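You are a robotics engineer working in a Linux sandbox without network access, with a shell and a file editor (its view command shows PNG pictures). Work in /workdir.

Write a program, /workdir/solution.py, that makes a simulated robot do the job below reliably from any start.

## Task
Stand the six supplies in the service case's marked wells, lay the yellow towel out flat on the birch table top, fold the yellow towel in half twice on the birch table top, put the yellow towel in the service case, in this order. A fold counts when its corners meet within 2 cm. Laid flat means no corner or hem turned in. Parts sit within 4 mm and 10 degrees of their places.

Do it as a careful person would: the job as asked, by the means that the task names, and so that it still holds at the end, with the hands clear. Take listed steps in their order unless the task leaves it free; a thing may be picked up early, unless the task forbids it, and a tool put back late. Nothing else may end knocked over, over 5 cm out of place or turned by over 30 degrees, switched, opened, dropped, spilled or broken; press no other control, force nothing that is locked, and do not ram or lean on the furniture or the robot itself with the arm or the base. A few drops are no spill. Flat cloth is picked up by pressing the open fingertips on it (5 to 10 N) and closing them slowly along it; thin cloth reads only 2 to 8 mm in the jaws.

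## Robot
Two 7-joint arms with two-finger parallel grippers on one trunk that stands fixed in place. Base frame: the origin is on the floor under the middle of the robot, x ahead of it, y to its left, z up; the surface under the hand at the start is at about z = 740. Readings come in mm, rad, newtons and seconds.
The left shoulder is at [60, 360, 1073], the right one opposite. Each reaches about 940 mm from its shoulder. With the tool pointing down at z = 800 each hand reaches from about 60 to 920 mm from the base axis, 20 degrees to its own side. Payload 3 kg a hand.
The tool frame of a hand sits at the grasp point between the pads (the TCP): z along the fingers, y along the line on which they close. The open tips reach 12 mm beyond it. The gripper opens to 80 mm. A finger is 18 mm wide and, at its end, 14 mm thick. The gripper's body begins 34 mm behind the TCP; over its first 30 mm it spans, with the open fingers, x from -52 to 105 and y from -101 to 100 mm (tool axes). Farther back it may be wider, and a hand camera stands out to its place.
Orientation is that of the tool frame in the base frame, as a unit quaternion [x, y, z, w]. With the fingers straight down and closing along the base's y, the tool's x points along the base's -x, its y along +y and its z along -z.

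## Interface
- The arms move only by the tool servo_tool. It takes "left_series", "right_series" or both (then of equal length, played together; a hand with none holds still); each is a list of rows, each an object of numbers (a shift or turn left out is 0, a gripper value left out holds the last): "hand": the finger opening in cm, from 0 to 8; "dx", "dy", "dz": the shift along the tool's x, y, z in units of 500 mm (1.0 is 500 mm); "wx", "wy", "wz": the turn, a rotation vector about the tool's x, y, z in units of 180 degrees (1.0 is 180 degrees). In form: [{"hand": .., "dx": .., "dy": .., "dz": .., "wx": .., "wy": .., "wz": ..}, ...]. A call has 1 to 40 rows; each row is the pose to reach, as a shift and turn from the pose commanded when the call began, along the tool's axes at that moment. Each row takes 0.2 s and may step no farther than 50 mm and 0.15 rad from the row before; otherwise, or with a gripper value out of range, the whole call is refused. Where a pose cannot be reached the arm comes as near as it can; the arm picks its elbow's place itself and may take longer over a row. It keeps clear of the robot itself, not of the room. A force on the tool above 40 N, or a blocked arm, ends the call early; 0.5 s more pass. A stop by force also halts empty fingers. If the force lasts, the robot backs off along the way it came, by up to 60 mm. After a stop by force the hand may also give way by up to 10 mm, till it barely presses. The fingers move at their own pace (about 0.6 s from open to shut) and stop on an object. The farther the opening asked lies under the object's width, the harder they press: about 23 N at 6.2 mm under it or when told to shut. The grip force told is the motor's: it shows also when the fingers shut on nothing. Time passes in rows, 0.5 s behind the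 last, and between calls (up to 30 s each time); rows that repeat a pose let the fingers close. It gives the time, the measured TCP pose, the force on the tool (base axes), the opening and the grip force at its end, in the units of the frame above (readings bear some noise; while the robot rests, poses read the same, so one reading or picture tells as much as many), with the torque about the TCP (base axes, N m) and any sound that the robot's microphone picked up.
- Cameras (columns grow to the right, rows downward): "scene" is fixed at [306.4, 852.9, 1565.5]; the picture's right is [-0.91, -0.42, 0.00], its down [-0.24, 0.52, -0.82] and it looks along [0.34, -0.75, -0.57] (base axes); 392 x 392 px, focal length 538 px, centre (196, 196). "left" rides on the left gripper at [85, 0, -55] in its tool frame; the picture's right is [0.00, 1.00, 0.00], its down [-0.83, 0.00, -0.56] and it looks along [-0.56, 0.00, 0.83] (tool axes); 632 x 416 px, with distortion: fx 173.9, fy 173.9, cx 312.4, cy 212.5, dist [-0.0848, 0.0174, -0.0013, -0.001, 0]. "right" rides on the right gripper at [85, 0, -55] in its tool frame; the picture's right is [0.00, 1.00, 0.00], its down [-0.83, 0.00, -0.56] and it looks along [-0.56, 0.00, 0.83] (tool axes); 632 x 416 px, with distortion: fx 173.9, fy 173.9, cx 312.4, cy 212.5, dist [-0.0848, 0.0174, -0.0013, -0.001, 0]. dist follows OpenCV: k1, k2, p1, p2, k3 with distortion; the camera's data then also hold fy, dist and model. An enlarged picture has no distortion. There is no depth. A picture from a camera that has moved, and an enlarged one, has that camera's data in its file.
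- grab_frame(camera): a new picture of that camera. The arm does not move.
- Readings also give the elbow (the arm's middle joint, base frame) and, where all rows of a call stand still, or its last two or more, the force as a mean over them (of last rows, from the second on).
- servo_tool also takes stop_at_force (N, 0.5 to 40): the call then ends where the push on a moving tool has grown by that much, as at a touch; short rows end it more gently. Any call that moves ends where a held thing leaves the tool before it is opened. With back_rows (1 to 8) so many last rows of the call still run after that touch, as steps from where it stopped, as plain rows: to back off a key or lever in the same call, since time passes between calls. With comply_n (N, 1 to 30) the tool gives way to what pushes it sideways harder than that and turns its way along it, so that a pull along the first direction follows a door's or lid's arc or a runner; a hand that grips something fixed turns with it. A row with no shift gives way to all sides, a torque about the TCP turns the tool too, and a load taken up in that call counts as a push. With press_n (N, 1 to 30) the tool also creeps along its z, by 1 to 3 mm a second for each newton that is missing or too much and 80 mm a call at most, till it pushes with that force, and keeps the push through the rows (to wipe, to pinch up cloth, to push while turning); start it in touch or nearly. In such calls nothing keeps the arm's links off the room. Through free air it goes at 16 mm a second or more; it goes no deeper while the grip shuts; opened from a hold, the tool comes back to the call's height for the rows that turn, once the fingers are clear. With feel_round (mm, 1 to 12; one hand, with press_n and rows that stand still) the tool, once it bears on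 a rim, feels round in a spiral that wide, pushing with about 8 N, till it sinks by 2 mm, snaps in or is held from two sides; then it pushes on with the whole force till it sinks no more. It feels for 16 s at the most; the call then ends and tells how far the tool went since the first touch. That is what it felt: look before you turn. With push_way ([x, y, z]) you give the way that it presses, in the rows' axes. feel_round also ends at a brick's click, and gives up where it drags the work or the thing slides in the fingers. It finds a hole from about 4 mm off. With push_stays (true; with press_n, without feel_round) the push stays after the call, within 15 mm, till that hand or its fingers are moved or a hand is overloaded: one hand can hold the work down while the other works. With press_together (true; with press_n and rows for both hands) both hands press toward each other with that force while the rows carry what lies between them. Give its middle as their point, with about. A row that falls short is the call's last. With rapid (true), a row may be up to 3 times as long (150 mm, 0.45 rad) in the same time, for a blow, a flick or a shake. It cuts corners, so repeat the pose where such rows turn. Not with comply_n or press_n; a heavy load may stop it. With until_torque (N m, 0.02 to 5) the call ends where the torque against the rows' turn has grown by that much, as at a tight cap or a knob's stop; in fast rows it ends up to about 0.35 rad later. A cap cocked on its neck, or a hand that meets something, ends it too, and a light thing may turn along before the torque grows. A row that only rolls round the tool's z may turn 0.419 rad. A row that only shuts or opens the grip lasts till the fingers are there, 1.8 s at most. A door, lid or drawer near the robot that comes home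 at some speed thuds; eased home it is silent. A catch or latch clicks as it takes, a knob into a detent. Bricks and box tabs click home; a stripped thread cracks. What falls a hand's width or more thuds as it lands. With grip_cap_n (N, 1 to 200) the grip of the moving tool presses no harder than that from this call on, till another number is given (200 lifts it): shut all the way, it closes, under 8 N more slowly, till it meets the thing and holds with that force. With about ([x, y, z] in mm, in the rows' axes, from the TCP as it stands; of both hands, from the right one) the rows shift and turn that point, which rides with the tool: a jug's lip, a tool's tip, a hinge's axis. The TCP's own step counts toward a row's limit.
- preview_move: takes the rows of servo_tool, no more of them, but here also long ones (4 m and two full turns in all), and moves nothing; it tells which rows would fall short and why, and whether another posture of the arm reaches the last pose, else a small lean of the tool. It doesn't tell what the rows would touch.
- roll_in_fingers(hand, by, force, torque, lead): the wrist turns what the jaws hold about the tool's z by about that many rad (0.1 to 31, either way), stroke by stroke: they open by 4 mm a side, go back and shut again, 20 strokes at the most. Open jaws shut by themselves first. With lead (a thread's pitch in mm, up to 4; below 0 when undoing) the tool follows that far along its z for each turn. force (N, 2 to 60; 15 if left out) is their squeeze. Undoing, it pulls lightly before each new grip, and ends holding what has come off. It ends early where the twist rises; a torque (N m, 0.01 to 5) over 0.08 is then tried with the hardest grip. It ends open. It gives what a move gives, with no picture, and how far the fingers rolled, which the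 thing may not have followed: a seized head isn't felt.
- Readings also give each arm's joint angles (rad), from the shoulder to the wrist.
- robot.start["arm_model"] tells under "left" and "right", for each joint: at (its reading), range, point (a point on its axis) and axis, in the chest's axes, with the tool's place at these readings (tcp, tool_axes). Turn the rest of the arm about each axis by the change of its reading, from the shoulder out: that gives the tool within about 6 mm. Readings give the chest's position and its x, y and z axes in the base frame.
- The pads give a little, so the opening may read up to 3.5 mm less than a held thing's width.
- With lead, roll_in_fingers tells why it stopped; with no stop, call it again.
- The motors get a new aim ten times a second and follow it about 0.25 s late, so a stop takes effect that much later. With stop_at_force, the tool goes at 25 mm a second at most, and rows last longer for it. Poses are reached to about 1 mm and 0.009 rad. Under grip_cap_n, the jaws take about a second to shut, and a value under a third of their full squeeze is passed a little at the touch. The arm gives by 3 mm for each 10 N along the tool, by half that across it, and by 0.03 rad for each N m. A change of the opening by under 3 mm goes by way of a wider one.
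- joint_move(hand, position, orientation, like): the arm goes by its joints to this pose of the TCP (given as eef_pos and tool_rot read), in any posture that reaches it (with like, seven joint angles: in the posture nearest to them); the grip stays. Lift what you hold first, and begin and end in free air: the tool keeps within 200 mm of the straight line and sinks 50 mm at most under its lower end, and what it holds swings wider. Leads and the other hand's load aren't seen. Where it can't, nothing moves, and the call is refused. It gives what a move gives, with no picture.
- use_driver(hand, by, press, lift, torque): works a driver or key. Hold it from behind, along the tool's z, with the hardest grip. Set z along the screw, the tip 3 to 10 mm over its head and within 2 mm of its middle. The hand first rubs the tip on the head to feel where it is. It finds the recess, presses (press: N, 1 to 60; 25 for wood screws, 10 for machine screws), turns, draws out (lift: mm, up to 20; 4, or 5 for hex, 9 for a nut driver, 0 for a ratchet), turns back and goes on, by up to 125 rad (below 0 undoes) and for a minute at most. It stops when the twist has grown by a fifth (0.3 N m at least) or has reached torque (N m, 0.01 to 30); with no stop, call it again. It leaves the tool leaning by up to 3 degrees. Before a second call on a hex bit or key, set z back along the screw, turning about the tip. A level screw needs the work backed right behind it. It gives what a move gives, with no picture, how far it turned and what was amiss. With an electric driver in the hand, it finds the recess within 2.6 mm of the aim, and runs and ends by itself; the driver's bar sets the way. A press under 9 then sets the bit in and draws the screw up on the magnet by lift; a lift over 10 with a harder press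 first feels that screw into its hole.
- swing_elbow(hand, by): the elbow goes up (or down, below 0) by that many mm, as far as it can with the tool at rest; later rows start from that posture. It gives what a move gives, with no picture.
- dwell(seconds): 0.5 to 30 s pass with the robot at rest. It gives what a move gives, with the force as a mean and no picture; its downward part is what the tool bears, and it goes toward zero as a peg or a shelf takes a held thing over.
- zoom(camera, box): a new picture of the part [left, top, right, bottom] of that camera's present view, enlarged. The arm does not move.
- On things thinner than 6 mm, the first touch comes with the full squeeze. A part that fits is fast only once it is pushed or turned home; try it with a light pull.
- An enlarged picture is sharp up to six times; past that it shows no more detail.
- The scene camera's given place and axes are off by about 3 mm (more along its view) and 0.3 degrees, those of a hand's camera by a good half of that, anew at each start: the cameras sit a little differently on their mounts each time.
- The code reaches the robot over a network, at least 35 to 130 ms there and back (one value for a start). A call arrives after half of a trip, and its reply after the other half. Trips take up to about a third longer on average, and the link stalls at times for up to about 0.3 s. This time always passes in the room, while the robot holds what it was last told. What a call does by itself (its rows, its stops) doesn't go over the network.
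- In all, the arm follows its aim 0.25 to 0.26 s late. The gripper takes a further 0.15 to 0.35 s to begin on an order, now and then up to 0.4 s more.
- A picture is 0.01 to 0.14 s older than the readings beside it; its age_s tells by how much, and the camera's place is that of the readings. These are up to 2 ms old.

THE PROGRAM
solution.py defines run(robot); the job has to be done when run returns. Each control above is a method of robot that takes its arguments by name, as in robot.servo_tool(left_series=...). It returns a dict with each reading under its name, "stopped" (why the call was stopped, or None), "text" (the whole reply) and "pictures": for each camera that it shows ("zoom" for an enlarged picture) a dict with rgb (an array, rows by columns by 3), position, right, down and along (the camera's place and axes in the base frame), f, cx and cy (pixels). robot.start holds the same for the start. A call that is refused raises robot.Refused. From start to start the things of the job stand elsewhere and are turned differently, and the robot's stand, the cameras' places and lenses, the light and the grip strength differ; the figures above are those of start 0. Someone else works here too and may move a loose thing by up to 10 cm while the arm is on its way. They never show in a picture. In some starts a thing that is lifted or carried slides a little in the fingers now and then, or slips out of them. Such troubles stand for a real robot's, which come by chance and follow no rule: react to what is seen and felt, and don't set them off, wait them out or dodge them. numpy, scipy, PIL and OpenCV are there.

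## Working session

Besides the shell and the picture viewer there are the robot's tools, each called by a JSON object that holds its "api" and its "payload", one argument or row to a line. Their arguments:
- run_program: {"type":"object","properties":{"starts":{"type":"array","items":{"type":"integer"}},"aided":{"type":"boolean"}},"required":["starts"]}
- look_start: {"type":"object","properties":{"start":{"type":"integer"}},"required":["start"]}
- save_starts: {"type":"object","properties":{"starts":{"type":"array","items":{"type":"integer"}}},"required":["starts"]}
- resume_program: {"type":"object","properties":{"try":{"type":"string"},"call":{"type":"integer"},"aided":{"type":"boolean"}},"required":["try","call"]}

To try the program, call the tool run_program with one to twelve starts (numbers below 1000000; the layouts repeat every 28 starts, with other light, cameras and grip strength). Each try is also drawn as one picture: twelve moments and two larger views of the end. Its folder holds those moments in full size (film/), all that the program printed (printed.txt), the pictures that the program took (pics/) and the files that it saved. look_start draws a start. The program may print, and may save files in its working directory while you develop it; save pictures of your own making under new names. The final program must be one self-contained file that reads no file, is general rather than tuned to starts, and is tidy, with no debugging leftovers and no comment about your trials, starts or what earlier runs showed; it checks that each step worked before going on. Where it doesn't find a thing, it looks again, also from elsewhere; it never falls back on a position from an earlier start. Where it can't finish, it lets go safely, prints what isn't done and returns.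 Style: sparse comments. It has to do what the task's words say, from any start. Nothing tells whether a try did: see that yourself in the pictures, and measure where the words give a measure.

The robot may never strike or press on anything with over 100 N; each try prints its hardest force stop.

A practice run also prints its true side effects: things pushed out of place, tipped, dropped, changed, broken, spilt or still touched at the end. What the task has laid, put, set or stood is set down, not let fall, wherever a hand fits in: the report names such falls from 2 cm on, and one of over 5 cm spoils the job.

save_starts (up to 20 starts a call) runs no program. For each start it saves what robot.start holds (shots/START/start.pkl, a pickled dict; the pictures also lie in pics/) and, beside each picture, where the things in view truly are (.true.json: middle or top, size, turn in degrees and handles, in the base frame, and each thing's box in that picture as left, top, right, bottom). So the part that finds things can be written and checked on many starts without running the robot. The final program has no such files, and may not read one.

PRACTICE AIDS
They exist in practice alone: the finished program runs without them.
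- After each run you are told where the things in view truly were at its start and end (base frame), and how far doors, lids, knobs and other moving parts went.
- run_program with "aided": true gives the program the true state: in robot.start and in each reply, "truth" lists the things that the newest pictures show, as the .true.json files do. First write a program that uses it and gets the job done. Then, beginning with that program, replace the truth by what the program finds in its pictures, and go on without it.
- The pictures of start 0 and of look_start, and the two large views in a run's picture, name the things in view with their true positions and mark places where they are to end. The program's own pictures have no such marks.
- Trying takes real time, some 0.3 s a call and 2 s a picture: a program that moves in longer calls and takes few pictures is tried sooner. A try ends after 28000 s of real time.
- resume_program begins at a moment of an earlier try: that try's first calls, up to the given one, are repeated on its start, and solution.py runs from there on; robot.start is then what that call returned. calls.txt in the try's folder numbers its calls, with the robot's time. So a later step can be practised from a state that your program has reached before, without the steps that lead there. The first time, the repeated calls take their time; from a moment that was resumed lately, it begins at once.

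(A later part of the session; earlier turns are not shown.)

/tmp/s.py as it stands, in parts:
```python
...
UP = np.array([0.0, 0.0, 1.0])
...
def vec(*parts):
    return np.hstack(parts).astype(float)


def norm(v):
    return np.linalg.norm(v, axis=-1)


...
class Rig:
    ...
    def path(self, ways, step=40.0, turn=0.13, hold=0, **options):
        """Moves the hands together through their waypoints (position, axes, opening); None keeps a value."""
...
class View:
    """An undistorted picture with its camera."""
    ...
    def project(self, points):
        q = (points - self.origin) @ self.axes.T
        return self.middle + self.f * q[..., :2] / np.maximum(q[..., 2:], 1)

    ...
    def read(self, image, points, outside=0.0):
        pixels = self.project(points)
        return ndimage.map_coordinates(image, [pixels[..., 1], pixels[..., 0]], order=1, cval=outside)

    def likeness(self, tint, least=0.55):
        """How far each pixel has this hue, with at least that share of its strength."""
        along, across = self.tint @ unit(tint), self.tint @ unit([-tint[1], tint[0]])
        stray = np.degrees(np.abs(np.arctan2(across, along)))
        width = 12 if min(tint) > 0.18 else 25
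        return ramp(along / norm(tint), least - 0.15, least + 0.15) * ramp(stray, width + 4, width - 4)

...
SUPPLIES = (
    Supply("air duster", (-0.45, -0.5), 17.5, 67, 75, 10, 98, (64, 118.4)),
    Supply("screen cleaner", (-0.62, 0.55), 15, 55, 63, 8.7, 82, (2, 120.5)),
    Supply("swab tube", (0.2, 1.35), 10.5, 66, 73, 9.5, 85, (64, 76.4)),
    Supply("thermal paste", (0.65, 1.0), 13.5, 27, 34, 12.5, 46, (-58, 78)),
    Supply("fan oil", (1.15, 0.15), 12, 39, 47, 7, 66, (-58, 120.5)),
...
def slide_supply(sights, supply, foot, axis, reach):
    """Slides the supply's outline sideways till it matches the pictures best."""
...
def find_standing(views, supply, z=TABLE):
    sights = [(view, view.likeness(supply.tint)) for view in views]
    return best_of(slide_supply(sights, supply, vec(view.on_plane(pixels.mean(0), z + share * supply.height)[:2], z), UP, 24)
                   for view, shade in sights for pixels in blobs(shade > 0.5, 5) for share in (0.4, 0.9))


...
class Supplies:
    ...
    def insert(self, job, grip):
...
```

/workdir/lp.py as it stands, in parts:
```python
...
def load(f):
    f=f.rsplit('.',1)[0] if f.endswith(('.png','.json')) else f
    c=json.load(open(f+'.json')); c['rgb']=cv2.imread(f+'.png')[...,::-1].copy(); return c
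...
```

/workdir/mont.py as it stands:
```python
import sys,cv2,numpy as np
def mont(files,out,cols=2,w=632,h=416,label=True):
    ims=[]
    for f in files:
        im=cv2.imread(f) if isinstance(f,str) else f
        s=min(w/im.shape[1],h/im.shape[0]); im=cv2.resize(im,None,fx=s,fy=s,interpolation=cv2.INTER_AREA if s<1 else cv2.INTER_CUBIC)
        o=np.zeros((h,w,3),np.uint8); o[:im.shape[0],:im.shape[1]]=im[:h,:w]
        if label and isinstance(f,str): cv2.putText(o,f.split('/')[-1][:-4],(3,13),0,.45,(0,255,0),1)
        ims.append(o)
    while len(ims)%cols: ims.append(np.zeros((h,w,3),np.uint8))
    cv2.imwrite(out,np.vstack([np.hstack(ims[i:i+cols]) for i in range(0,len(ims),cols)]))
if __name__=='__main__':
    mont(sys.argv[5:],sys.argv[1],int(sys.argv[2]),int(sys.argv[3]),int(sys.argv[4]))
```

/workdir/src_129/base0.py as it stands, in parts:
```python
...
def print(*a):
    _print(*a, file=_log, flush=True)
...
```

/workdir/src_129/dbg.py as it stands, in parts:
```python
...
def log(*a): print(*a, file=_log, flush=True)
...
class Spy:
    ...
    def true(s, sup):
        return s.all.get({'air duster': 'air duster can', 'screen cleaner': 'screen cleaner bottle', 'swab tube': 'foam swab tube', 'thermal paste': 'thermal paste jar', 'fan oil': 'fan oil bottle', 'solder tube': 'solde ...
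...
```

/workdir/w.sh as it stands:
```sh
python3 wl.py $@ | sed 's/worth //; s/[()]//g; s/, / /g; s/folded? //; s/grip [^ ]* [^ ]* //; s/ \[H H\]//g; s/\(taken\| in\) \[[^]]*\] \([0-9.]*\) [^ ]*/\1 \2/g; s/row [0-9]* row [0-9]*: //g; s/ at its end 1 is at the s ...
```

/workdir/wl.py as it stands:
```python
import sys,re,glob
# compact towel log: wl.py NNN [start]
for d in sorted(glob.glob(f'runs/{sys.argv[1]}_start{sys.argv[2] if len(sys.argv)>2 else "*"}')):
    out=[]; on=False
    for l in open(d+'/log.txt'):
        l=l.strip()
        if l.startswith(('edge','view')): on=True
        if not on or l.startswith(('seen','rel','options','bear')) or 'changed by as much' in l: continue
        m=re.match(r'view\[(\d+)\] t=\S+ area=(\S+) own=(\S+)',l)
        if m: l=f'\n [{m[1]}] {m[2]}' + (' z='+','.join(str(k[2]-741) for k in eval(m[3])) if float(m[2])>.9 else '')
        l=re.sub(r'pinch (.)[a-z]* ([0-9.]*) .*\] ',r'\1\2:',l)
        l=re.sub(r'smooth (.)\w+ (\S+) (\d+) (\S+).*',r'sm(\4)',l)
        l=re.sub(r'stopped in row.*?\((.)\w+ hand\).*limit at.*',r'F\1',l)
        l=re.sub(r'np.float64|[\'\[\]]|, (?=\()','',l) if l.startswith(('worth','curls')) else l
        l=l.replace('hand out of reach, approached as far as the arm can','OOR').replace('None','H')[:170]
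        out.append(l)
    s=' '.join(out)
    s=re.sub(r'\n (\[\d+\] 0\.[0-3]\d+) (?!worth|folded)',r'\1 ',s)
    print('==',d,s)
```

{"api": "run_program", "payload": {
  "starts": [0,4,9,13,15,17],
  "aided": true
}}

```text
start 0: the program ran to its end; ended at 839 s after 422 calls; force stops 0; side effects: none; picture: runs/129_start0/film.png
truly, at the start (base frame, mm): air duster can middle [828.0, 158.0, 789.0], turned -57.0 degrees; screen cleaner bottle middle [848.0, -76.0, 781.0], turned 119.0 degrees; foam swab tube middle [849.0, 237.0, 782.0], turned -38.0 degrees; thermal paste jar middle [776.0, -109.0, 763.0], turned -56.0 degrees; fan oil bottle middle [833.0, -10.0, 773.0], turned 117.0 degrees; solder coil tube middle [869.0, 47.0, 776.0], turned 113.0 degrees; yellow towel middle [671.0, -217.0, 762.0], its own corners [[778.0, -180.0, 751.0], [730.0, -235.0, 741.0], [642.0, -309.0, 751.0], [615.0, -114.0, 741.0]], 19% lying open; birch table top top [711.0, 15.0, 740.0], turned 90.0 degrees; service case top [671.0, 47.0, 747.0], turned 90.0 degrees; tube amplifier chassis middle [691.0, 565.0, 799.0], turned -90.0 degrees; preamp tube middle [699.0, 777.0, 782.0], turned -10.0 degrees; blue t-shirt middle [556.0, -604.0, 781.0], its own corners (two of the hem, then the upper outer ends) [[420.0, -560.0, 742.0], [556.0, -586.0, 741.0], [470.0, -680.0, 743.0], [486.0, -525.0, 741.0]], the middle of its top edge [695.0, -612.0, 749.0], 13% lying open
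truly, at the end (base frame, mm): air duster can middle [736.0, 209.0, 796.0], turned -56.0 degrees; screen cleaner bottle middle [674.0, 211.0, 788.0], turned 139.0 degrees; foam swab tube middle [736.0, 165.0, 789.0], turned 42.0 degrees; thermal paste jar middle [614.0, 168.0, 770.0], turned -36.0 degrees; fan oil bottle middle [613.0, 209.0, 780.0], turned 167.0 degrees; solder coil tube middle [674.0, 167.0, 783.0], turned -147.0 degrees; yellow towel middle [664.0, 52.0, 751.0], its own corners [[587.0, -19.0, 755.0], [587.0, -17.0, 748.0], [584.0, -19.0, 750.0], [582.0, -19.0, 751.0]], 26% lying open; birch table top top [711.0, 15.0, 740.0], turned 90.0 degrees; service case top [671.0, 47.0, 747.0], turned 90.0 degrees; blue t-shirt middle [556.0, -604.0, 781.0], its own corners (two of the hem, then the upper outer ends) [[420.0, -560.0, 742.0], [556.0, -586.0, 741.0], [470.0, -680.0, 743.0], [486.0, -525.0, 741.0]], the middle of its top edge [695.0, -612.0, 749.0], 13% lying open; tube amplifier chassis middle [691.0, 565.0, 799.0], turned -90.0 degrees; amplifier knob middle [621.0, 365.0, 749.0], turned -130.0 degrees; amplifier knob middle [621.0, 305.0, 749.0], turned -65.0 degrees; amplifier knob middle [677.0, 365.0, 749.0], turned -30.0 degrees
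Done: the supplies stand in their wells and the folded towel lies in the case.

start 4: the program ran to its end; ended at 1057 s after 532 calls; force stops 4, the hardest at 40 N; side effects: none; picture: runs/129_start4/film.png
truly, at the start (base frame, mm): air duster can middle [796.0, -143.0, 789.0], turned 12.0 degrees; screen cleaner bottle middle [811.0, 134.0, 781.0], turned -53.0 degrees; foam swab tube middle [826.0, 222.0, 782.0], turned -25.0 degrees; thermal paste jar middle [760.0, 75.0, 763.0], turned -78.0 degrees; fan oil bottle middle [777.0, 15.0, 773.0], turned 127.0 degrees; solder coil tube middle [784.0, -43.0, 776.0], turned 68.0 degrees; yellow towel middle [615.0, -237.0, 760.0], its own corners [[726.0, -203.0, 745.0], [685.0, -253.0, 741.0], [579.0, -325.0, 741.0], [537.0, -125.0, 759.0]], 25% lying open; birch table top top [661.0, 15.0, 740.0], turned 90.0 degrees; service case top [621.0, 47.0, 747.0], turned 90.0 degrees; service case middle [621.0, 90.0, 756.0], turned -90.0 degrees; tube shield middle [739.0, 305.0, 771.0], turned -90.0 degrees; fuse cap middle [683.0, 305.0, 753.0], turned -90.0 degrees; amplifier knob middle [627.0, 305.0, 749.0], turned -110.0 degrees; amplifier knob middle [571.0, 305.0, 749.0], turned -65.0 degrees; tube shield middle [795.0, 305.0, 771.0], turned -90.0 degrees; amplifier knob middle [627.0, 365.0, 749.0], turned -30.0 degrees
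truly, at the end (base frame, mm): air duster can middle [686.0, 209.0, 796.0], turned 11.0 degrees; screen cleaner bottle middle [622.0, 210.0, 788.0], turned -43.0 degrees; foam swab tube middle [684.0, 165.0, 789.0], turned -56.0 degrees; thermal paste jar middle [564.0, 168.0, 770.0], turned -68.0 degrees; fan oil bottle middle [563.0, 210.0, 780.0], turned 117.0 degrees; solder coil tube middle [622.0, 165.0, 783.0], turned 88.0 degrees; yellow towel middle [623.0, 44.0, 751.0], its own corners [[545.0, -28.0, 756.0], [552.0, -30.0, 750.0], [545.0, -25.0, 750.0], [542.0, -27.0, 752.0]], 26% lying open; birch table top top [661.0, 15.0, 740.0], turned 90.0 degrees; service case top [621.0, 47.0, 747.0], turned 90.0 degrees; blue t-shirt middle [506.0, -604.0, 781.0], its own corners (two of the hem, then the upper outer ends) [[370.0, -560.0, 742.0], [506.0, -586.0, 741.0], [420.0, -680.0, 743.0], [436.0, -525.0, 741.0]], the middle of its top edge [645.0, -612.0, 749.0], 13% lying open; tube amplifier chassis middle [641.0, 565.0, 799.0], turned -90.0 degrees; amplifier knob middle [571.0, 365.0, 749.0], turned -130.0 degrees; amplifier knob middle [627.0, 365.0, 749.0], turned -30.0 degrees; preamp tube middle [649.0, 777.0, 782.0], turned -10.0 degrees; amplifier knob middle [571.0, 305.0, 749.0], turned -65.0 degrees; power tube middle [703.0, 777.0, 796.0], turned -125.0 degrees
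Done: the supplies stand in their wells and the folded towel lies in the case.

start 9: the program ran to its end; ended at 284 s after 178 calls; force stops 0; side effects: none; picture: runs/129_start9/film.png
truly, at the start (base frame, mm): air duster can middle [810.0, -147.0, 789.0], turned 158.0 degrees; screen cleaner bottle middle [790.0, -53.0, 781.0], turned 132.0 degrees; foam swab tube middle [765.0, 201.0, 782.0], turned -67.0 degrees; thermal paste jar middle [778.0, 102.0, 763.0], turned 69.0 degrees; fan oil bottle middle [825.0, 153.0, 773.0], turned 11.0 degrees; solder coil tube middle [761.0, 10.0, 776.0], turned 28.0 degrees; yellow towel middle [636.0, -295.0, 765.0], its own corners [[723.0, -263.0, 755.0], [701.0, -318.0, 741.0], [591.0, -381.0, 764.0], [580.0, -182.0, 743.0]], 19% lying open; birch table top top [661.0, -35.0, 740.0], turned 90.0 degrees; service case top [621.0, -3.0, 747.0], turned 90.0 degrees; service case middle [621.0, 40.0, 756.0], turned -90.0 degrees; amplifier knob middle [571.0, 255.0, 749.0], turned -65.0 degrees; amplifier knob middle [627.0, 255.0, 749.0], turned -110.0 degrees; fuse cap middle [683.0, 255.0, 753.0], turned -90.0 degrees; amplifier knob middle [571.0, 315.0, 749.0], turned -130.0 degrees; tube shield middle [739.0, 255.0, 771.0], turned -90.0 degrees; amplifier knob middle [627.0, 315.0, 749.0], turned -30.0 degrees
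truly, at the end (base frame, mm): air duster can middle [810.0, -147.0, 789.0], turned 158.0 degrees; screen cleaner bottle middle [623.0, 160.0, 788.0], turned 152.0 degrees; foam swab tube middle [684.0, 117.0, 789.0], turned -43.0 degrees; thermal paste jar middle [564.0, 119.0, 770.0], turned 29.0 degrees; fan oil bottle middle [563.0, 161.0, 780.0], turned 0.0 degrees; solder coil tube middle [623.0, 116.0, 783.0], turned 38.0 degrees; yellow towel middle [636.0, -295.0, 765.0], its own corners [[723.0, -263.0, 755.0], [701.0, -318.0, 741.0], [591.0, -381.0, 764.0], [580.0, -182.0, 743.0]], 19% lying open; birch table top top [661.0, -35.0, 740.0], turned 90.0 degrees; service case top [621.0, -3.0, 747.0], turned 90.0 degrees; blue t-shirt middle [506.0, -654.0, 781.0], its own corners (two of the hem, then the upper outer ends) [[370.0, -610.0, 742.0], [506.0, -636.0, 741.0], [420.0, -730.0, 743.0], [436.0, -575.0, 741.0]], the middle of its top edge [645.0, -662.0, 749.0], 13% lying open; tube amplifier chassis middle [641.0, 515.0, 799.0], turned -90.0 degrees; cartridge fuse middle [595.0, 727.0, 760.0], turned 90.0 degrees; preamp tube middle [649.0, 727.0, 782.0], turned -10.0 degrees; amplifier knob middle [571.0, 315.0, 749.0], turned -130.0 degrees; power tube middle [703.0, 727.0, 796.0], turned -125.0 degrees; amplifier knob middle [627.0, 315.0, 749.0], turned -30.0 degrees
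Not done: standing the supplies in their wells; laying the towel flat, folding it twice and putting it in the case (not in their wells: air duster).

start 13: the program ran to its end; ended at 702 s after 386 calls; force stops 0; side effects: none; picture: runs/129_start13/film.png
truly, at the start (base frame, mm): air duster can middle [817.0, 109.0, 789.0], turned -55.0 degrees; screen cleaner bottle middle [718.0, -50.0, 781.0], turned 1.0 degrees; foam swab tube middle [803.0, 169.0, 782.0], turned -49.0 degrees; thermal paste jar middle [782.0, 25.0, 763.0], turned 114.0 degrees; fan oil bottle middle [798.0, 216.0, 773.0], turned -1.0 degrees; solder coil tube middle [854.0, -91.0, 776.0], turned 20.0 degrees; yellow towel middle [617.0, -233.0, 761.0], its own corners [[719.0, -179.0, 749.0], [690.0, -231.0, 741.0], [634.0, -310.0, 742.0], [524.0, -131.0, 749.0]], 25% lying open; birch table top top [661.0, 65.0, 740.0], turned 90.0 degrees; service case top [621.0, 97.0, 747.0], turned 90.0 degrees; tube shield middle [739.0, 355.0, 771.0], turned -90.0 degrees; service case middle [621.0, 140.0, 756.0], turned -90.0 degrees; fuse cap middle [683.0, 355.0, 753.0], turned -90.0 degrees; amplifier knob middle [627.0, 355.0, 749.0], turned -110.0 degrees; amplifier knob middle [571.0, 355.0, 749.0], turned -65.0 degrees; tube shield middle [795.0, 355.0, 771.0], turned -90.0 degrees; amplifier knob middle [627.0, 415.0, 749.0], turned -30.0 degrees
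truly, at the end (base frame, mm): air duster can middle [686.0, 259.0, 796.0], turned -75.0 degrees; screen cleaner bottle middle [624.0, 261.0, 788.0], turned 21.0 degrees; foam swab tube middle [685.0, 217.0, 789.0], turned -79.0 degrees; thermal paste jar middle [564.0, 218.0, 770.0], turned 144.0 degrees; fan oil bottle middle [563.0, 261.0, 780.0], turned -11.0 degrees; solder coil tube middle [622.0, 216.0, 783.0], turned 80.0 degrees; yellow towel middle [615.0, 103.0, 751.0], its own corners [[527.0, 38.0, 750.0], [531.0, 38.0, 748.0], [534.0, 41.0, 753.0], [528.0, 43.0, 751.0]], 27% lying open; birch table top top [661.0, 65.0, 740.0], turned 90.0 degrees; service case top [621.0, 97.0, 747.0], turned 90.0 degrees; blue t-shirt middle [506.0, -554.0, 781.0], its own corners (two of the hem, then the upper outer ends) [[370.0, -510.0, 742.0], [506.0, -536.0, 741.0], [420.0, -630.0, 743.0], [436.0, -475.0, 741.0]], the middle of its top edge [645.0, -562.0, 749.0], 13% lying open; tube amplifier chassis middle [641.0, 615.0, 799.0], turned -90.0 degrees; amplifier knob middle [571.0, 415.0, 749.0], turned -130.0 degrees; amplifier knob middle [571.0, 355.0, 749.0], turned -65.0 degrees; amplifier knob middle [627.0, 415.0, 749.0], turned -30.0 degrees; amplifier knob middle [627.0, 355.0, 749.0], turned -110.0 degrees; amplifier knob middle [683.0, 415.0, 749.0], turned -80.0 degrees
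Done: the supplies stand in their wells and the folded towel lies in the case.

start 15: the program ran to its end; ended at 1202 s after 588 calls; force stops 0; side effects: call towel is still touched; picture: runs/129_start15/film.png
truly, at the start (base frame, mm): air duster can middle [787.0, 165.0, 789.0], turned -73.0 degrees; screen cleaner bottle middle [773.0, 15.0, 781.0], turned 54.0 degrees; foam swab tube middle [765.0, 249.0, 782.0], turned -32.0 degrees; thermal paste jar middle [806.0, -62.0, 763.0], turned 15.0 degrees; fan oil bottle middle [826.0, 214.0, 773.0], turned -2.0 degrees; solder coil tube middle [785.0, 110.0, 776.0], turned -17.0 degrees; yellow towel middle [576.0, -178.0, 765.0], its own corners [[667.0, -125.0, 748.0], [637.0, -184.0, 741.0], [553.0, -268.0, 758.0], [482.0, -88.0, 743.0]], 19% lying open; birch table top top [661.0, 65.0, 740.0], turned 90.0 degrees; service case top [621.0, 97.0, 747.0], turned 90.0 degrees; blue t-shirt middle [506.0, -554.0, 781.0], its own corners (two of the hem, then the upper outer ends) [[370.0, -510.0, 742.0], [506.0, -536.0, 741.0], [420.0, -630.0, 743.0], [436.0, -475.0, 741.0]], the middle of its top edge [645.0, -562.0, 749.0], 13% lying open; tube amplifier chassis middle [641.0, 615.0, 799.0], turned -90.0 degrees; preamp tube middle [649.0, 827.0, 782.0], turned -10.0 degrees
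truly, at the end (base frame, mm): air duster can middle [686.0, 259.0, 796.0], turned -73.0 degrees; screen cleaner bottle middle [624.0, 260.0, 788.0], turned 73.0 degrees; foam swab tube middle [684.0, 216.0, 789.0], turned -62.0 degrees; thermal paste jar middle [564.0, 218.0, 770.0], turned 75.0 degrees; fan oil bottle middle [563.0, 261.0, 780.0], turned -11.0 degrees; solder coil tube middle [624.0, 217.0, 783.0], turned 83.0 degrees; yellow towel middle [428.0, -199.0, 749.0], its own corners [[451.0, -77.0, 743.0], [508.0, -124.0, 756.0], [409.0, -380.0, 747.0], [420.0, -360.0, 748.0]], 24% lying open; birch table top top [661.0, 65.0, 740.0], turned 90.0 degrees; service case top [621.0, 97.0, 747.0], turned 90.0 degrees; blue t-shirt middle [506.0, -554.0, 781.0], its own corners (two of the hem, then the upper outer ends) [[370.0, -510.0, 742.0], [506.0, -536.0, 741.0], [420.0, -630.0, 743.0], [436.0, -475.0, 741.0]], the middle of its top edge [645.0, -562.0, 749.0], 13% lying open; service case middle [621.0, 140.0, 756.0], turned -90.0 degrees; amplifier knob middle [571.0, 355.0, 749.0], turned -65.0 degrees

start 17: the program ran to its end; ended at 1200 s after 618 calls; force stops 1, the hardest at 40 N; side effects: none; picture: runs/129_start17/film.png
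truly, at the start (base frame, mm): air duster can middle [778.0, 57.0, 789.0], turned 130.0 degrees; screen cleaner bottle middle [764.0, -19.0, 781.0], turned 105.0 degrees; foam swab tube middle [800.0, 178.0, 782.0], turned -36.0 degrees; thermal paste jar middle [786.0, -229.0, 763.0], turned 113.0 degrees; fan oil bottle middle [784.0, 117.0, 773.0], turned -12.0 degrees; solder coil tube middle [812.0, -78.0, 776.0], turned 100.0 degrees; yellow towel middle [605.0, -268.0, 765.0], its own corners [[706.0, -285.0, 746.0], [654.0, -324.0, 741.0], [537.0, -333.0, 760.0], [593.0, -145.0, 741.0]], 20% lying open; birch table top top [661.0, -35.0, 740.0], turned 90.0 degrees; service case top [621.0, -3.0, 747.0], turned 90.0 degrees; tube shield middle [739.0, 255.0, 771.0], turned -90.0 degrees; fuse cap middle [683.0, 255.0, 753.0], turned -90.0 degrees; amplifier knob middle [627.0, 255.0, 749.0], turned -110.0 degrees; amplifier knob middle [571.0, 255.0, 749.0], turned -65.0 degrees; tube shield middle [795.0, 255.0, 771.0], turned -90.0 degrees; amplifier knob middle [627.0, 315.0, 749.0], turned -30.0 degrees; service case middle [621.0, 40.0, 756.0], turned -90.0 degrees
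truly, at the end (base frame, mm): air duster can middle [685.0, 159.0, 796.0], turned 130.0 degrees; screen cleaner bottle middle [624.0, 160.0, 788.0], turned 115.0 degrees; foam swab tube middle [686.0, 116.0, 789.0], turned -66.0 degrees; thermal paste jar middle [562.0, 118.0, 770.0], turned 143.0 degrees; fan oil bottle middle [564.0, 160.0, 780.0], turned -11.0 degrees; solder coil tube middle [622.0, 116.0, 783.0], turned 120.0 degrees; yellow towel middle [494.0, -298.0, 742.0], its own corners [[661.0, -448.0, 741.0], [351.0, -457.0, 750.0], [330.0, -149.0, 746.0], [633.0, -132.0, 741.0]], 99% lying open; birch table top top [661.0, -35.0, 740.0], turned 90.0 degrees; service case top [621.0, -3.0, 747.0], turned 90.0 degrees; blue t-shirt middle [506.0, -654.0, 781.0], its own corners (two of the hem, then the upper outer ends) [[370.0, -610.0, 742.0], [506.0, -636.0, 741.0], [420.0, -730.0, 743.0], [436.0, -575.0, 741.0]], the middle of its top edge [645.0, -662.0, 749.0], 13% lying open; service case middle [621.0, 40.0, 756.0], turned -90.0 degrees; amplifier knob middle [571.0, 255.0, 749.0], turned -65.0 degrees; amplifier knob middle [627.0, 255.0, 749.0], turned -110.0 degrees
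```

```bash
cd /workdir; sh w.sh 129; grep -v '^   mark\|inhand' runs/129_start9/log.txt | cut -c1-150 | grep -n 'air\|case\|END\|roll' | head -40
```

```text
== runs/129_start0 edge 288.0 299.1012248762741 
 [157] 0.193 c2:3 0.1c1:47 -1.0c0:3 -0.5c3:22 0.6 4 79 93 l0.11:2.1 
 [169] 0.448 r6:3.4 taut 350 2.1 3.2 [0 H] 
 [183] 0.504 l5:2.4 taut 242 2.4 2.0 
 [210] 0.601 c1:55 0.3c2:130 0.6c3:3 0.7c0:2 0.7 1 171 181 hem 1 -60 310 r6:4.3 l6:3.0 [223] right OOR: joint 4; short by 7.0 mm and 0.0 rad [224] right OOR: joint 4; short by 24.0 mm and 0.105 rad [225] right OOR: the arm would meet the robot's body; short by 4.0 mm and 0.017 rad taut 258 3.0 4.3 [
 [235] 0.654 c1:49 0.0c2:83 0.6c3:3 0.7c0:1 0.6 2 178 186 l4:2.6 
 [260] 0.471 r6:3.1 taut 377 2.6 2.9 [0 H] 
 [274] 0.488 
 [277] 0.496 l5:2.5 taut 266 2.5 3.3 
 [301] 0.991 z=1,0,0,0 c1:2 0.6c2:1 0.9c3:3 0.9c0:3 1.0 0 309 311 curls c1:2 0c2:1 0c3:3 0c0:3 0 l6:2.6 r6:2.7 [[19,-25,32],[17,-38,11]] 
 [325] 0.503 [161.1 319.3] 0.958 pairs=[316,318,4,4,316,318] strip [-24.2 -64.4] -0.4 
 [338] 0.502 [159.4 318.4] 0.968 pairs=[313,315,4,4,313,315] strip [-2.  -5.1] 18.4 level 755.6 ridge [7.1 8.7] notch [ 4  4  5  6  9 12 15 19 24 33 48 34 26 20 17 14 12  9  8  6  5] 50 [[41,-35,32],[5,-24,12]] 
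 [382] 0.261 [162.1 163.5] 0.964 pairs=[11,4,9,4,5,13] mark air duster True [0.67] mark screen cleaner True [0.68] mark swab tube True [0.71] mark thermal paste True [0.46] mark fan oil True [0.6] mark solder tube True [0.71] case array[674.   90.2] np.float640.55 6 
 [389] 0.261 [161.9 163.8] 0.965 pairs=[11,4,9,4,5,13] 
 [401] 0.261 [162.4 163.7] 0.962 pairs=[11,3,9,4,5,12] taken 7.2 pairs=[11,3,8,4,5,11] in 3.7 pairs=[7,2,4,6,6,6] 
 [421] 0.266 [165.1 166. ] 0.949 pairs=[7,2,4,6,6,6] END 422
== runs/129_start13 edge 238.0 249.23007588153047 
 [167] 0.261 c3:90 -1.1c2:35 -0.5c0:4 0.2c3:1 0.7 5 90 100 l4:2.8 
 [193] 0.563 r6:2.8 taut 387 2.7 2.8 [0 H] 
 [207] 0.550 
 [210] 0.551 l5:2.8 taut 292 2.8 2.7 
 [235] 0.996 z=0,7,0,5 c1:1 0.9c0:3 1.0c3:2 0.8c2:3 0.8 0 309 308 hem 1 0 309 r6:2.7 l6:2.7 taut 300 2.6 2.7 
 [265] 1.011 z=0,6,0,3 c1:0 0.8c0:2 1.0c3:2 0.9c2:2 0.9 0 314 314 curls c1:0 5c0:2 -3c3:2 3c2:2 0 l6:2.5 r6:2.9 [[15,-20,28],[4,-12,9]] 
 [288] 0.505 [159.8 319.6] 0.969 pairs=[10,2,316,318,320,314] strip [-22.1 -64.9] 0.1 
 [302] 0.503 [159.1 317.6] 0.974 pairs=[10,2,312,313,315,310] strip [-1.8 -2.1] 18.9 level 755.6 ridge [7.2 7.1] notch [ 6  7  9 11 13 15 17 20 24 31 30 25 21 18 15 14  9  7  5  4  3] 36 [[39,-31,25],[22,-48,16]] 
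 [347] 0.258 [162.4 163.3] 0.955 pairs=[14,2,14,3,3,14] mark air duster True [0.51] mark screen cleaner True [0.63] mark swab tube True [0.67] mark thermal paste True [0.47] mark fan oil True [0.58] mark solder tube True [0.64] case array[624.5 140.6] np.float640.92 6 
 [355] 0.259 [162.1 163.4] 0.956 pairs=[14,2,14,3,3,14] 
 [367] 0.259 [162.7 163.1] 0.956 pairs=[14,2,14,3,3,14] taken 10.6 pairs=[14,2,13,3,3,14] in 8.2 pairs=[4,7,7,6,8,7] 
 [385] 0.268 [164.8 167.5] 0.949 pairs=[4,7,7,5,8,7] END 386
== runs/129_start15 edge 238.0 247.7986766180132 
 [167] 0.194 c2:1 -0.9c1:52 -0.6c0:1 0.0c3:17 0.4 6 85 90 l0.11:1.8 
 [179] 0.460 r6:2.6 taut 370 1.8 2.6 [0 H] 
 [193] 0.554 
 [196] 0.564 l5:2.9 taut 240 2.9 2.6 
 [223] 0.663 c1:32 0.1c2:65 0.9c3:12 0.2c0:1 0.4 3 222 232 hem 1 -72 284 r6:4.0 l6:3.2 taut 247 2.6 3.7 [H 0] 
 [253] 0.701 c0:27 0.8c1:32 0.4c2:35 0.4c3:1 0.7 3 219 220 hem -1 -3 280 r6:4.1 l6:2.5 taut 260 2.4 4.1 
 [282] 0.930 z=0,0,1,0 c0:28 0.8c1:3 0.4c2:0 0.8c3:1 0.8 1 282 287 smc1:4 
 [291] 0.930 z=0,0,1,0 c0:29 0.8c1:3 0.7c2:1 0.9c3:1 0.9 0 282 287 hem 1 -3 312 r6:2.8 l6:3.2 taut 293 3.2 2.6 
 [320] 1.004 z=0,0,0,0 c0:3 0.7c1:3 0.7c2:1 0.8c3:1 0.8 0 309 313 curls c0:3 -5c1:3 -4c2:1 -1c3:1 0 l6:2.9 r6:2.7 [[9,-13,27],[28,-50,18]] 
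 [344] 0.504 [159.7 318.4] 0.972 pairs=[2,2,315,314,316,313] strip [-23.7 -65.3] -0.4 
 [357] 0.500 [159.  317.5] 0.971 pairs=[2,2,311,310,312,309] strip [-1.6 -4.2] 18.6 level 754.8 ridge [4.0 7.8] notch [ 8  9  9 11 13 16 19 23 27 35 46 35 28 24 21 19 16 14 11  8  6] 51 [[39,-30,25],[6,-30,11]] 
 [399] 0.259 [161.7 162.8] 0.965 pairs=[5,3,6,10,11,6] mark air duster True [0.63] mark screen cleaner True [0.69] mark swab tube True [0.71] mark thermal paste True [0.49] mark fan oil True [0.56] mark solder tube True [0.7] case array[622.6 141.6] np.float640.05 6 
 [407] 0.259 [161.7 163.2] 0.962 pairs=[5,3,6,10,11,6] 
 [420] 0.260 [162.6 162.9] 0.963 pairs=[5,4,6,10,11,6] taken 3.6 pairs=[5,3,7,9,11,6] in 3.5 pairs=[8,16,8,11,11,17] 
 [438] 0.256 [165.4 168.7] 0.899 pairs=[7,17,9,12,11,17] 
 [441] 0.257 c2:2 0.8c3:148 0.8c3:222 0.9c1:156 0.9 0 151 153 r0.02:4.2 [464] 0.310 l0.02:2.7 taut 297 2.9 3.6 [H 0] taut 299 2.5 3.4 [H 0] 
 [505] 0.313 c3:69 -0.4c3:2 -0.0c1:9 0.2c0:61 0.4 4 69 70 r0.15:2.6 [517] 0.355 l0.04:2.3 taut 299 2.3 2.6 [H 0] taut 301 2.3 2.6 [H 0] 
 [556] 0.329 c3:66 -0.4c2:1 0.1c1:3 0.2c0:67 0.7 3 76 74 l0.15:1.9 [570] 0.283 r0.11:3.4 taut 291 1.9 3.3 [0 0] taut 291 1.9 3.3 [0 0] ^^^^^^^^^^^^^^^^^^^^^^^^^^^^^^^^^^^^^^^^^^^^^^^^^^^^^^^^^^^^^^^^^ File "solution.py" line 1598 in call if rep.get'time_s' 0 > LIMIT[0]: raise SystemError'limit' ^^^^
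== runs/129_start17 edge 234.0 247.58586793713476 
 [163] 0.205 c2:4 -0.5c1:63 -0.5c0:3 -0.4c3:1 0.2 5 72 85 r0.11:3.3 
 [173] 0.471 l6:2.6 taut 344 2.6 3.0 [45 0] 
 [188] 0.454 
 [191] 0.466 r5:2.7 taut 285 2.6 2.7 [45 H] 
 [215] 0.470 c0:2 0.8c3:5 -0.2c1:11 0.9c1:50 0.0 4 61 64 l0.19:3.4 [227] 0.284 
 [234] 0.285 c1:2 0.9c2:50 0.7c0:29 0.4c1:82 0.5 3 83 75 r0.15:3.0 [248] 0.313 
 [255] 0.318 c0:74 -1.0c0:13 0.5c2:55 -0.4c1:14 0.6 3 79 93 l0.11:1.9 [269] 0.351 r6:2.5 taut 367 1.9 2.8 [0 0] 
 [283] 0.473 l5:2.6 taut 264 2.6 2.8 [H 0] 
 [308] 0.939 z=0,0,0,10 c3:6 0.6c0:3 0.8c1:4 0.9c2:2 0.8 1 276 292 smc0:77 
 [317] 0.979 z=0,0,0,10 c3:7 0.7c0:4 0.7c1:5 0.8c2:2 0.8 0 302 307 curls c3:7 9c0:4 -2c1:5 -1c2:2 1 l6:2.5 r6:2.7 [[12,-15,35],[0,3,8]] 
 [340] 0.502 [162.7 320.2] 0.944 pairs=[316,312,2,14,317,311] strip [-29.1 -63.9] 0.3 
 [353] 0.503 [159.8 317.2] 0.972 pairs=[312,308,2,14,313,308] strip [-3.8 -3. ] 18.0 [359] Fr level 754.8 ridge [2.8 2.0] notch [ 9 11 19 26 28 31 17 11 10  9  9  9  8  8  8  8  8  8  7  7  7] 10 
 [422] 0.513 [158.8 324.8] 0.973 pairs=[314,314,6,12,320,308] strip [0.5 1. ] 19.1 level 754.9 ridge [5.9 2.5] notch [ 7  8 10 12 14 16 18 18 18 17 18 19 25 24 21 16 12  9  7  6  6] 26 [[39,-32,25],[7,-30,12]] 
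 [468] 0.301 [187.  205.7] 0.766 pairs=[7,8,102,90,96,96] 
 [471] 0.300 c2:2 0.8c3:155 0.9c1:207 0.8c1:106 0.5 1 149 160 r0.02:3.5 [495] 0.325 
 [501] 0.330 c2:7 -0.5c3:127 -1.1c3:96 0.4c0:2 0.8 4 126 148 r0.11:2.5 [516] 0.361 l0.11:2.3 taut 334 2.3 2.6 [0 45] 
 [535] 0.556 
 [538] 0.569 r4:2.5 taut 248 2.3 2.4 [0 H] 
 [580] 0.771 c1:5 0.6c0:4 0.7c3:4 0.6c2:5 0.1 3 271 274 hem 1 13 280 r6:2.8 l6:2.6 taut 289 2.6 2.7 
 [609] 1.004 z=0,9,5,0 c1:6 0.7c0:4 0.8c3:4 0.7c2:4 0.9 0 304 310 curls c1:6 8c0:4 -1c3:4 1c2:4 5 ^^^^^^^^^^^^^^^^^^^^^^^^^^^^^^^^^^^^^^^^^^^^^^^^^^^^^^^^^^^^^^^^^ File "solution.py" line 1598 in call if rep.get'time_s' 0 > LIMIT[0]: raise SystemError'limit' ^^^^^^^^^^^^^^^^^^^^^^^^^^ SystemError: l
== runs/129_start4 edge 238.0 247.0809707271889 
 [196] 0.250 c3:67 -0.5c2:33 0.5c0:2 0.2c3:6 0.7 4 71 79 l0.11:1.7 [208] 0.385 r6:4.2 taut 316 1.7 4.2 [0 H] 
 [222] 0.473 [223] left OOR: the arm would meet the other arm; short by 7.0 mm and 0.017 rad REFUSED joint_move it found no way there; nothing moved [224] left OOR: the arm would meet the other arm; short by 30.0 mm and 0.035 rad [226] left OOR: the arm would meet the other arm; short by 20.0 mm and
 [233] 0.462 c0:4 0.9c1:4 0.8c3:78 -0.8c3:1 0.7 1 78 91 r4:2.6 
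 [263] 0.406 l0.19:2.7 taut 359 2.2 2.3 [H 22] 
 [278] 0.592 
 [281] 0.602 r4:2.8 taut 307 2.2 2.8 
 [322] 0.940 z=5,0,0,1 c2:4 0.8c3:2 0.9c0:2 0.9c1:15 -0.1 1 268 280 [327] Fr smc1:13 
 [331] 0.956 z=5,0,0,1 c2:4 0.8c3:2 0.9c0:3 0.8c1:15 -0.2 1 279 290 hem 1 6 314 r6:8.9 l6:2.8 taut 299 2.8 3.7 
 [360] 0.986 z=0,0,0,3 c2:4 0.8c3:2 1.0c0:2 1.0c1:4 0.5 1 301 304 [365] Fr smc1:3 
 [370] 0.987 z=0,0,0,3 c2:4 0.8c3:1 0.9c0:1 0.9c1:5 0.3 1 299 303 hem -1 -87 307 r6:2.5 l6:3.1 taut 289 3.1 2.4 
 [399] 1.012 z=1,0,0,2 c1:3 0.5c2:2 0.8c3:1 0.9c0:3 0.9 1 308 311 [404] Fr smc1:2 
 [408] 1.008 z=1,0,0,2 c1:3 0.5c2:3 0.8c3:1 0.9c0:3 0.9 0 308 310 curls c1:3 -4c2:3 -2c3:1 2c0:3 0 [419] Fr l6:2.6 r6:2.9 [[13,-17,32],[-1,2,7]] 
 [432] 0.508 [160.9 319.5] 0.967 pairs=[314,316,4,4,318,312] strip [-22.8 -64.4] -0.4 
 [445] 0.505 [159.9 319.1] 0.969 pairs=[309,311,4,3,313,308] strip [-1.5 -1.8] 19.1 level 754.8 ridge [4.3 2.9] notch [ 8  9 11 12 14 15 17 20 25 32 41 36 31 27 25 22 20 19 17 14 11] 42 [[37,-30,24],[13,-38,13]] 
 [491] 0.252 [159.  162.5] 0.955 pairs=[17,2,17,5,7,18] mark air duster True [0.71] mark screen cleaner True [0.67] mark swab tube True [0.71] mark thermal paste True [0.53] mark fan oil True [0.63] mark solder tube True [0.66] case array[621.7  90. ] np.float640.56 6 
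 [499] 0.252 [158.9 162.5] 0.955 pairs=[17,2,17,5,7,18] 
 [512] 0.253 [159.4 163.2] 0.954 pairs=[18,2,17,5,6,19] taken 4.2 pairs=[18,3,17,5,7,19] in 4.3 pairs=[10,4,9,5,7,11] 
 [530] 0.266 [165.5 167.5] 0.942 pairs=[9,4,9,5,7,11] END 531
== runs/129_start9 
3:case (array([621. ,  40.2]), np.float64(0.1)) 5
4:  see air duster find_standing 0.34 ([-2.0, -0.2], np.float64(740.0), array([0., 0., 1.]))
5:  see air duster find_fallen 0.38 ([2.6, -5.2], np.float64(736.0), array([0., 0., 1.]))
11:  see air duster find_standing 0.37 ([-1.0, -1.4], np.float64(740.0), array([0., 0., 1.]))
12:  see air duster find_fallen 0.44 ([0.7, -1.3], np.float64(740.0), array([0., 0., 1.]))
13:  see air duster find_standing 0.16 False
14:  see air duster find_fallen 0.32 ([-3.0, -36.0], np.float64(736.0), array([-0.  ,  0.99,  0.16]))
15:  see air duster find_standing 0.09 False
16:  see air duster find_fallen 0.06 False
17:  see air duster find_standing 0.12 False
18:  see air duster find_fallen 0.33 ([6.1, 35.7], np.float64(734.0), array([-0.2 , -0.96,  0.19]))
19:  see air duster find_standing 0.0 False
20:  see air duster find_fallen 0.0 False
21:  see air duster find_standing 0.0 False
22:  see air duster find_fallen 0.0 False
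23:  see air duster find_standing 0.15 False
24:  see air duster find_fallen 0.2 False
25:  see air duster find_standing 0.0 False
26:  see air duster find_fallen 0.0 False
27:  see air duster find_standing 0.2 False
28:  see air duster find_fallen 0.21 False
29:  see air duster find_standing 0.36 ([-1.6, -0.9], np.float64(740.0), array([0., 0., 1.]))
30:  see air duster find_fallen 0.41 ([-0.8, -1.3], np.float64(740.0), array([0., 0., 1.]))
61:case (array([622. ,  40.4]), np.float64(0.23)) 6
62:END 178
```

```bash
cd /workdir && head -12 runs/129_start9/log.txt | cut -c1-150; grep -h 'see air duster find_st' runs/129_*/log.txt runs/083_*/log.txt | awk '{print $5}' | tr '\n' ' '; ls runs/129_start9/pics | head -20 | tr '\n' ' '; cat zs.py zz.py lp.py
```

```text
calib left [-0.27 -0.08 -1.23] [-0.05 -0.04]
calib right [0.09 1.12 2.16] [ 0.04 -0.02]
   mark air duster False [0.79]
   mark screen cleaner False [0.89]
   mark swab tube False [0.76]
   mark thermal paste False []
   mark fan oil False [0.94]
   mark solder tube False [0.89]
case (array([621. ,  40.2]), np.float64(0.1)) 5
  see air duster find_standing 0.34 ([-2.0, -0.2], np.float64(740.0), array([0., 0., 1.]))
  see air duster find_fallen 0.38 ([2.6, -5.2], np.float64(736.0), array([0., 0., 1.]))
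  see screen cleaner find_standing 0.77 ([-0.4, -0.6], np.float64(740.0), array([0., 0., 1.]))
0.64 0.52 0.42 0.44 0.26 0.6 0.72 0.13 0.43 0.25 0.09 0.13 0.0 0.0 0.05 0.0 0.14 0.72 0.34 0.37 0.16 0.09 0.12 0.0 0.0 0.15 0.0 0.2 0.36 0.66 0.54 0.41 0.16 0.34 0.51 0.67 0.63 0.71 000_left.json 000_left.png 000_right.json 000_right.png 000_scene.json 000_scene.png 002_zoom.json 002_zoom.png 003_zoom.json 003_zoom.png 007_zoom.json 007_zoom.png 010_zoom.json 010_zoom.png 012_zoom.json 012_zoom.png 017_zoom.json 017_zoom.png 021_zoom.json 021_zoom.png import sys,glob,os,re
# zs.py cols w h run:start:call,call ...  -> montage of the zoom at/before that call
def zoom_at(r,s,c):
    d=f'runs/{r}_start{s}'
    z=sorted(glob.glob(d+'/pics/*_zoom.png'),key=lambda f:int(os.path.basename(f).split('_')[0]))
    n=[int(re.match(r'\s*(\d+)',l)[1]) for l in open(d+'/calls.txt') if 'zoom' in l and re.match(r'\s*(\d+)',l)]
    return [f for f,k in zip(z[::-1],n[::-1]) if k<=int(c)][0]
if __name__=='__main__':
    fs=[zoom_at(*a.split(':')[:2],c) for a in sys.argv[4:] for c in a.split(':')[2].split(',')]
    os.system(f'python3 mont.py v/a.png {" ".join(sys.argv[1:4])} '+' '.join(fs))
import sys,glob,os,re
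# zz.py run cols w h i,j,k : montage of the zooms taken after the resume (indices; default all)
d=sorted(glob.glob(f'runs/{sys.argv[1]}_*'))[0]
z=sorted(glob.glob(d+'/pics/*_zoom.png'),key=lambda f:int(os.path.basename(f).split('_')[0]))
L=[l for l in open(d+'/calls.txt') if re.match(r'\s*\d+',l)]
k=max(i for i,l in enumerate(L) if 'grab_frame' in l and 'dwell' in L[min(i+1,len(L)-1)])
z=z[-sum('zoom' in l for l in L[k:]):]
print(len(z))
if len(sys.argv)>5: z=[z[int(i)] for i in sys.argv[5].split(',')]
os.system(f'python3 mont.py v/a.png {" ".join(sys.argv[2:5])} '+' '.join(z))
import json,cv2,numpy as np
def load(f):
    f=f.rsplit('.',1)[0] if f.endswith(('.png','.json')) else f
    c=json.load(open(f+'.json')); c['rgb']=cv2.imread(f+'.png')[...,::-1].copy(); return c
def project(c,P):
    Q=(np.asarray(P,float)-c['position'])@np.array([c['right'],c['down'],c['along']]).T
    x,y=Q[...,0]/Q[...,2],Q[...,1]/Q[...,2]
    if c.get('dist') is not None:
        k1,k2,p1,p2,k3=c['dist']; r=x*x+y*y; k=1+r*(k1+r*(k2+r*k3))
        x,y=x*k+2*p1*x*y+p2*(r+2*x*x),y*k+p1*(r+2*y*y)+2*p2*x*y
    return np.stack([x*c['f']+c['cx'],y*c.get('fy',c['f'])+c['cy']],-1)
```

```bash
cd /workdir && python3 build.py /tmp/s.py >/dev/null; cat > t_air.py <<'E'
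import sys; sys.path.insert(0,'/tmp')
from s import *
from lp import load
ims=[]
for n,h in ((7,0),(10,0),(12,0),(17,1),(21,1)):
    c=load(f'runs/129_start9/pics/{n:03d}_zoom')
    v=View(c,vec([[-0.27,-0.08,-1.23],[0.09,1.12,2.16]][h]),vec([[-0.05,-0.04],[0.04,-0.02]][h]))
    px=v.project(vec(810,-147,790)).astype(int)
    print(n,v.rgb.shape,px, v.origin.round())
    if not (0<px[0]<v.rgb.shape[1] and 0<px[1]<v.rgb.shape[0]): continue
    sh=v.likeness(SUPPLIES[0].tint)
    s=(slice(max(px[1]-110,0),px[1]+110),slice(max(px[0]-90,0),px[0]+90))
    ims+=[cv2.resize(v.rgb[s],(180,220)),cv2.resize(np.uint8(np.dstack([sh[s]]*3)*255),(180,220))]
    q=v.project(vec(793,-147,750)).astype(int); print(v.rgb[q[1],q[0]],v.tint[q[1],q[0]])
    print(find_standing([v],SUPPLIES[0]))
cv2.imwrite('v/a.png',np.hstack(ims)[...,::-1])
E
python3 t_air.py
```

```text
7 (415, 632, 3) [ 20 394] [ 610.  190. 1102.]
[39 46 60] [-0.06551309 -0.14232156]
Sighting(score=np.float64(0.29101968683445406), foot=array([769.96273972, -77.57132519, 740.        ]), axis=array([0., 0., 1.]))
10 (415, 632, 3) [ 85 288] [ 691.  150. 1032.]
[59 58 62] [ 0.09380226 -0.01798721]
Sighting(score=np.float64(0.46782064610343116), foot=array([ 808.928086  , -147.33337191,  740.        ]), axis=array([0., 0., 1.]))
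12 (415, 632, 3) [ 14 288] [ 663.   25. 1032.]
[28 39 56] [-0.2219338  -0.28277323]
Sighting(score=np.float64(0.31620028812217643), foot=array([ 773.49981042, -102.55585825,  740.        ]), axis=array([0., 0., 1.]))
17 (415, 632, 3) [388 317] [ 663. -100. 1030.]
[30 38 54] [-0.2272115 -0.3094792]
Sighting(score=np.float64(0.44643592433023077), foot=array([ 811.20742278, -148.18932158,  740.        ]), axis=array([0., 0., 1.]))
21 (415, 632, 3) [297 317] [ 664. -240. 1028.]
[20 26 39] [-0.26314357 -0.31647226]
Sighting(score=np.float64(0.3389236642719642), foot=array([ 809.34154834, -148.50964201,  740.        ]), axis=array([0., 0., 1.]))
```

View /workdir/v/a.png

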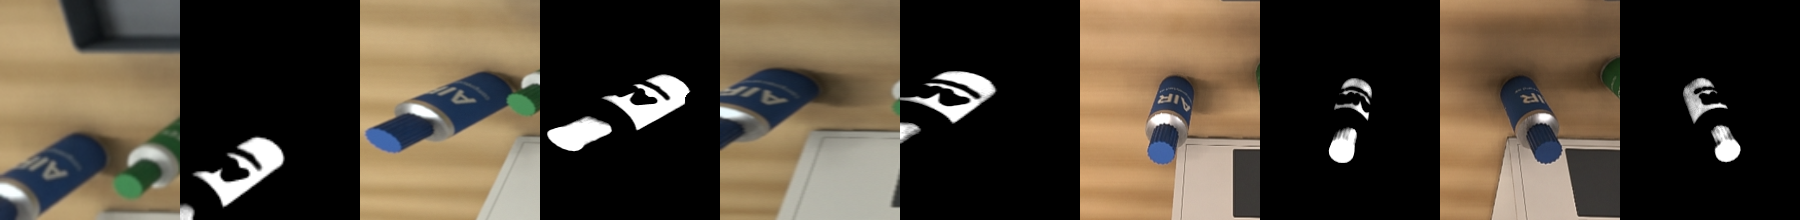

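```bash
cd /workdir && head -5 runs/129_start9/calls.txt | cut -c1-150; ls runs/129_start9 shots/9 shots/9/pics | tr '\n' ' '; cat > t_sup.py <<'E'
import sys,glob,re,json,os; sys.path.insert(0,'/tmp')
from s import *
from lp import load
NM={'air duster': 'air duster can', 'screen cleaner': 'screen cleaner bottle', 'swab tube': 'foam swab tube', 'thermal paste': 'thermal paste jar', 'fan oil': 'fan oil bottle', 'solder tube': 'solder coil tube'}
def views(d):
    L=open(d+'/log.txt').read()
    cal={h:(vec([float(a) for a in o.split()]),vec([float(a) for a in c.split()])) for h,o,c in re.findall(r'calib (\w+) \[(.*?)\] \[(.*?)\]',L)}
    z=sorted(glob.glob(d+'/pics/*_zoom.png'),key=lambda f:int(os.path.basename(f).split('_')[0]))
    hs=['left' if 'left' in l else 'right' for l in open(d+'/calls.txt') if 'zoom' in l and re.match(r'\s*(\d+)',l)]
    return [(f,h,cal[h]) for f,h in zip(z,hs)]
def truth(st):
    T={}
    for f in glob.glob(f'shots/{st%28}/pics/*.true.json'):
        j=json.load(open(f))
        for t in (j if isinstance(j,list) else j['things']):
            if 'centre' in t: T[t['name']]=vec(t['centre'])
    return T
if __name__=='__main__':
  R={s.name:[] for s in SUPPLIES}
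  ks=(1,.8,.6,.45)
  for d in sorted(glob.glob('runs/083_*')+glob.glob('runs/129_*')):
    T=truth(int(d.split('start')[1]))
    for f,h,c in views(d)[3:7]:
        v=View(load(f),*c)
        if v.origin[2]<1000 or v.origin[2]>1040: continue
        for s in SUPPLIES:
            if NM[s.name] not in T: continue
            foot=vec(T[NM[s.name]][:2],740); px=v.project(np.array([foot,foot+s.height*UP]))
            if (px<30).any() or (px>vec(v.rgb.shape[1::-1])-30).any(): continue
            row=[]
            for k in ks:
                r=slide_supply([(v,v.likeness(k*vec(s.tint)))],s,foot,UP,6); row.append((r.score,norm(r.foot-foot)))
            if max(r[0] for r in row)>.25: R[s.name].append(row)
  for n,r in R.items():
    r=np.array(r); print(n,len(r),'p10',np.percentile(r[...,0],10,0).round(2),'med',np.median(r[...,0],0).round(2),'err',np.median(r[...,1],0).round(1))
E
python3 t_sup.py
```

```text
1 2.7 s servo_tool
2 2.8 s zoom
3 2.9 s zoom
4 6.5 s servo_tool
5 9.5 s servo_tool
runs/129_start9: calls.txt film film.png log.txt pics printed.txt solution.py  shots/9: pics start.pkl  shots/9/pics: 000_left.json 000_left.png 000_left.true.json 000_right.json 000_right.png 000_right.true.json 000_scene.json 000_scene.png 000_scene.true.json air duster 27 p10 [0.38 0.53 0.65 0.69] med [0.57 0.68 0.75 0.78] err [2.7 2.6 2.4 2.3]
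screen cleaner 36 p10 [0.68 0.76 0.78 0.78] med [0.8  0.84 0.84 0.85] err [2.1 1.9 2.  2.1]
swab tube 25 p10 [0.81 0.77 0.52 0.32] med [0.86 0.85 0.63 0.45] err [2.8 2.5 2.4 2.5]
thermal paste 33 p10 [0.46 0.48 0.28 0.17] med [0.63 0.6  0.35 0.21] err [2.4 2.2 2.6 3.3]
fan oil 33 p10 [0.66 0.75 0.78 0.81] med [0.76 0.82 0.84 0.86] err [2.7 2.5 2.4 2.3]
solder tube 40 p10 [0.63 0.75 0.78 0.78] med [0.82 0.87 0.88 0.88] err [2.4 2.2 2.1 2.1]
```

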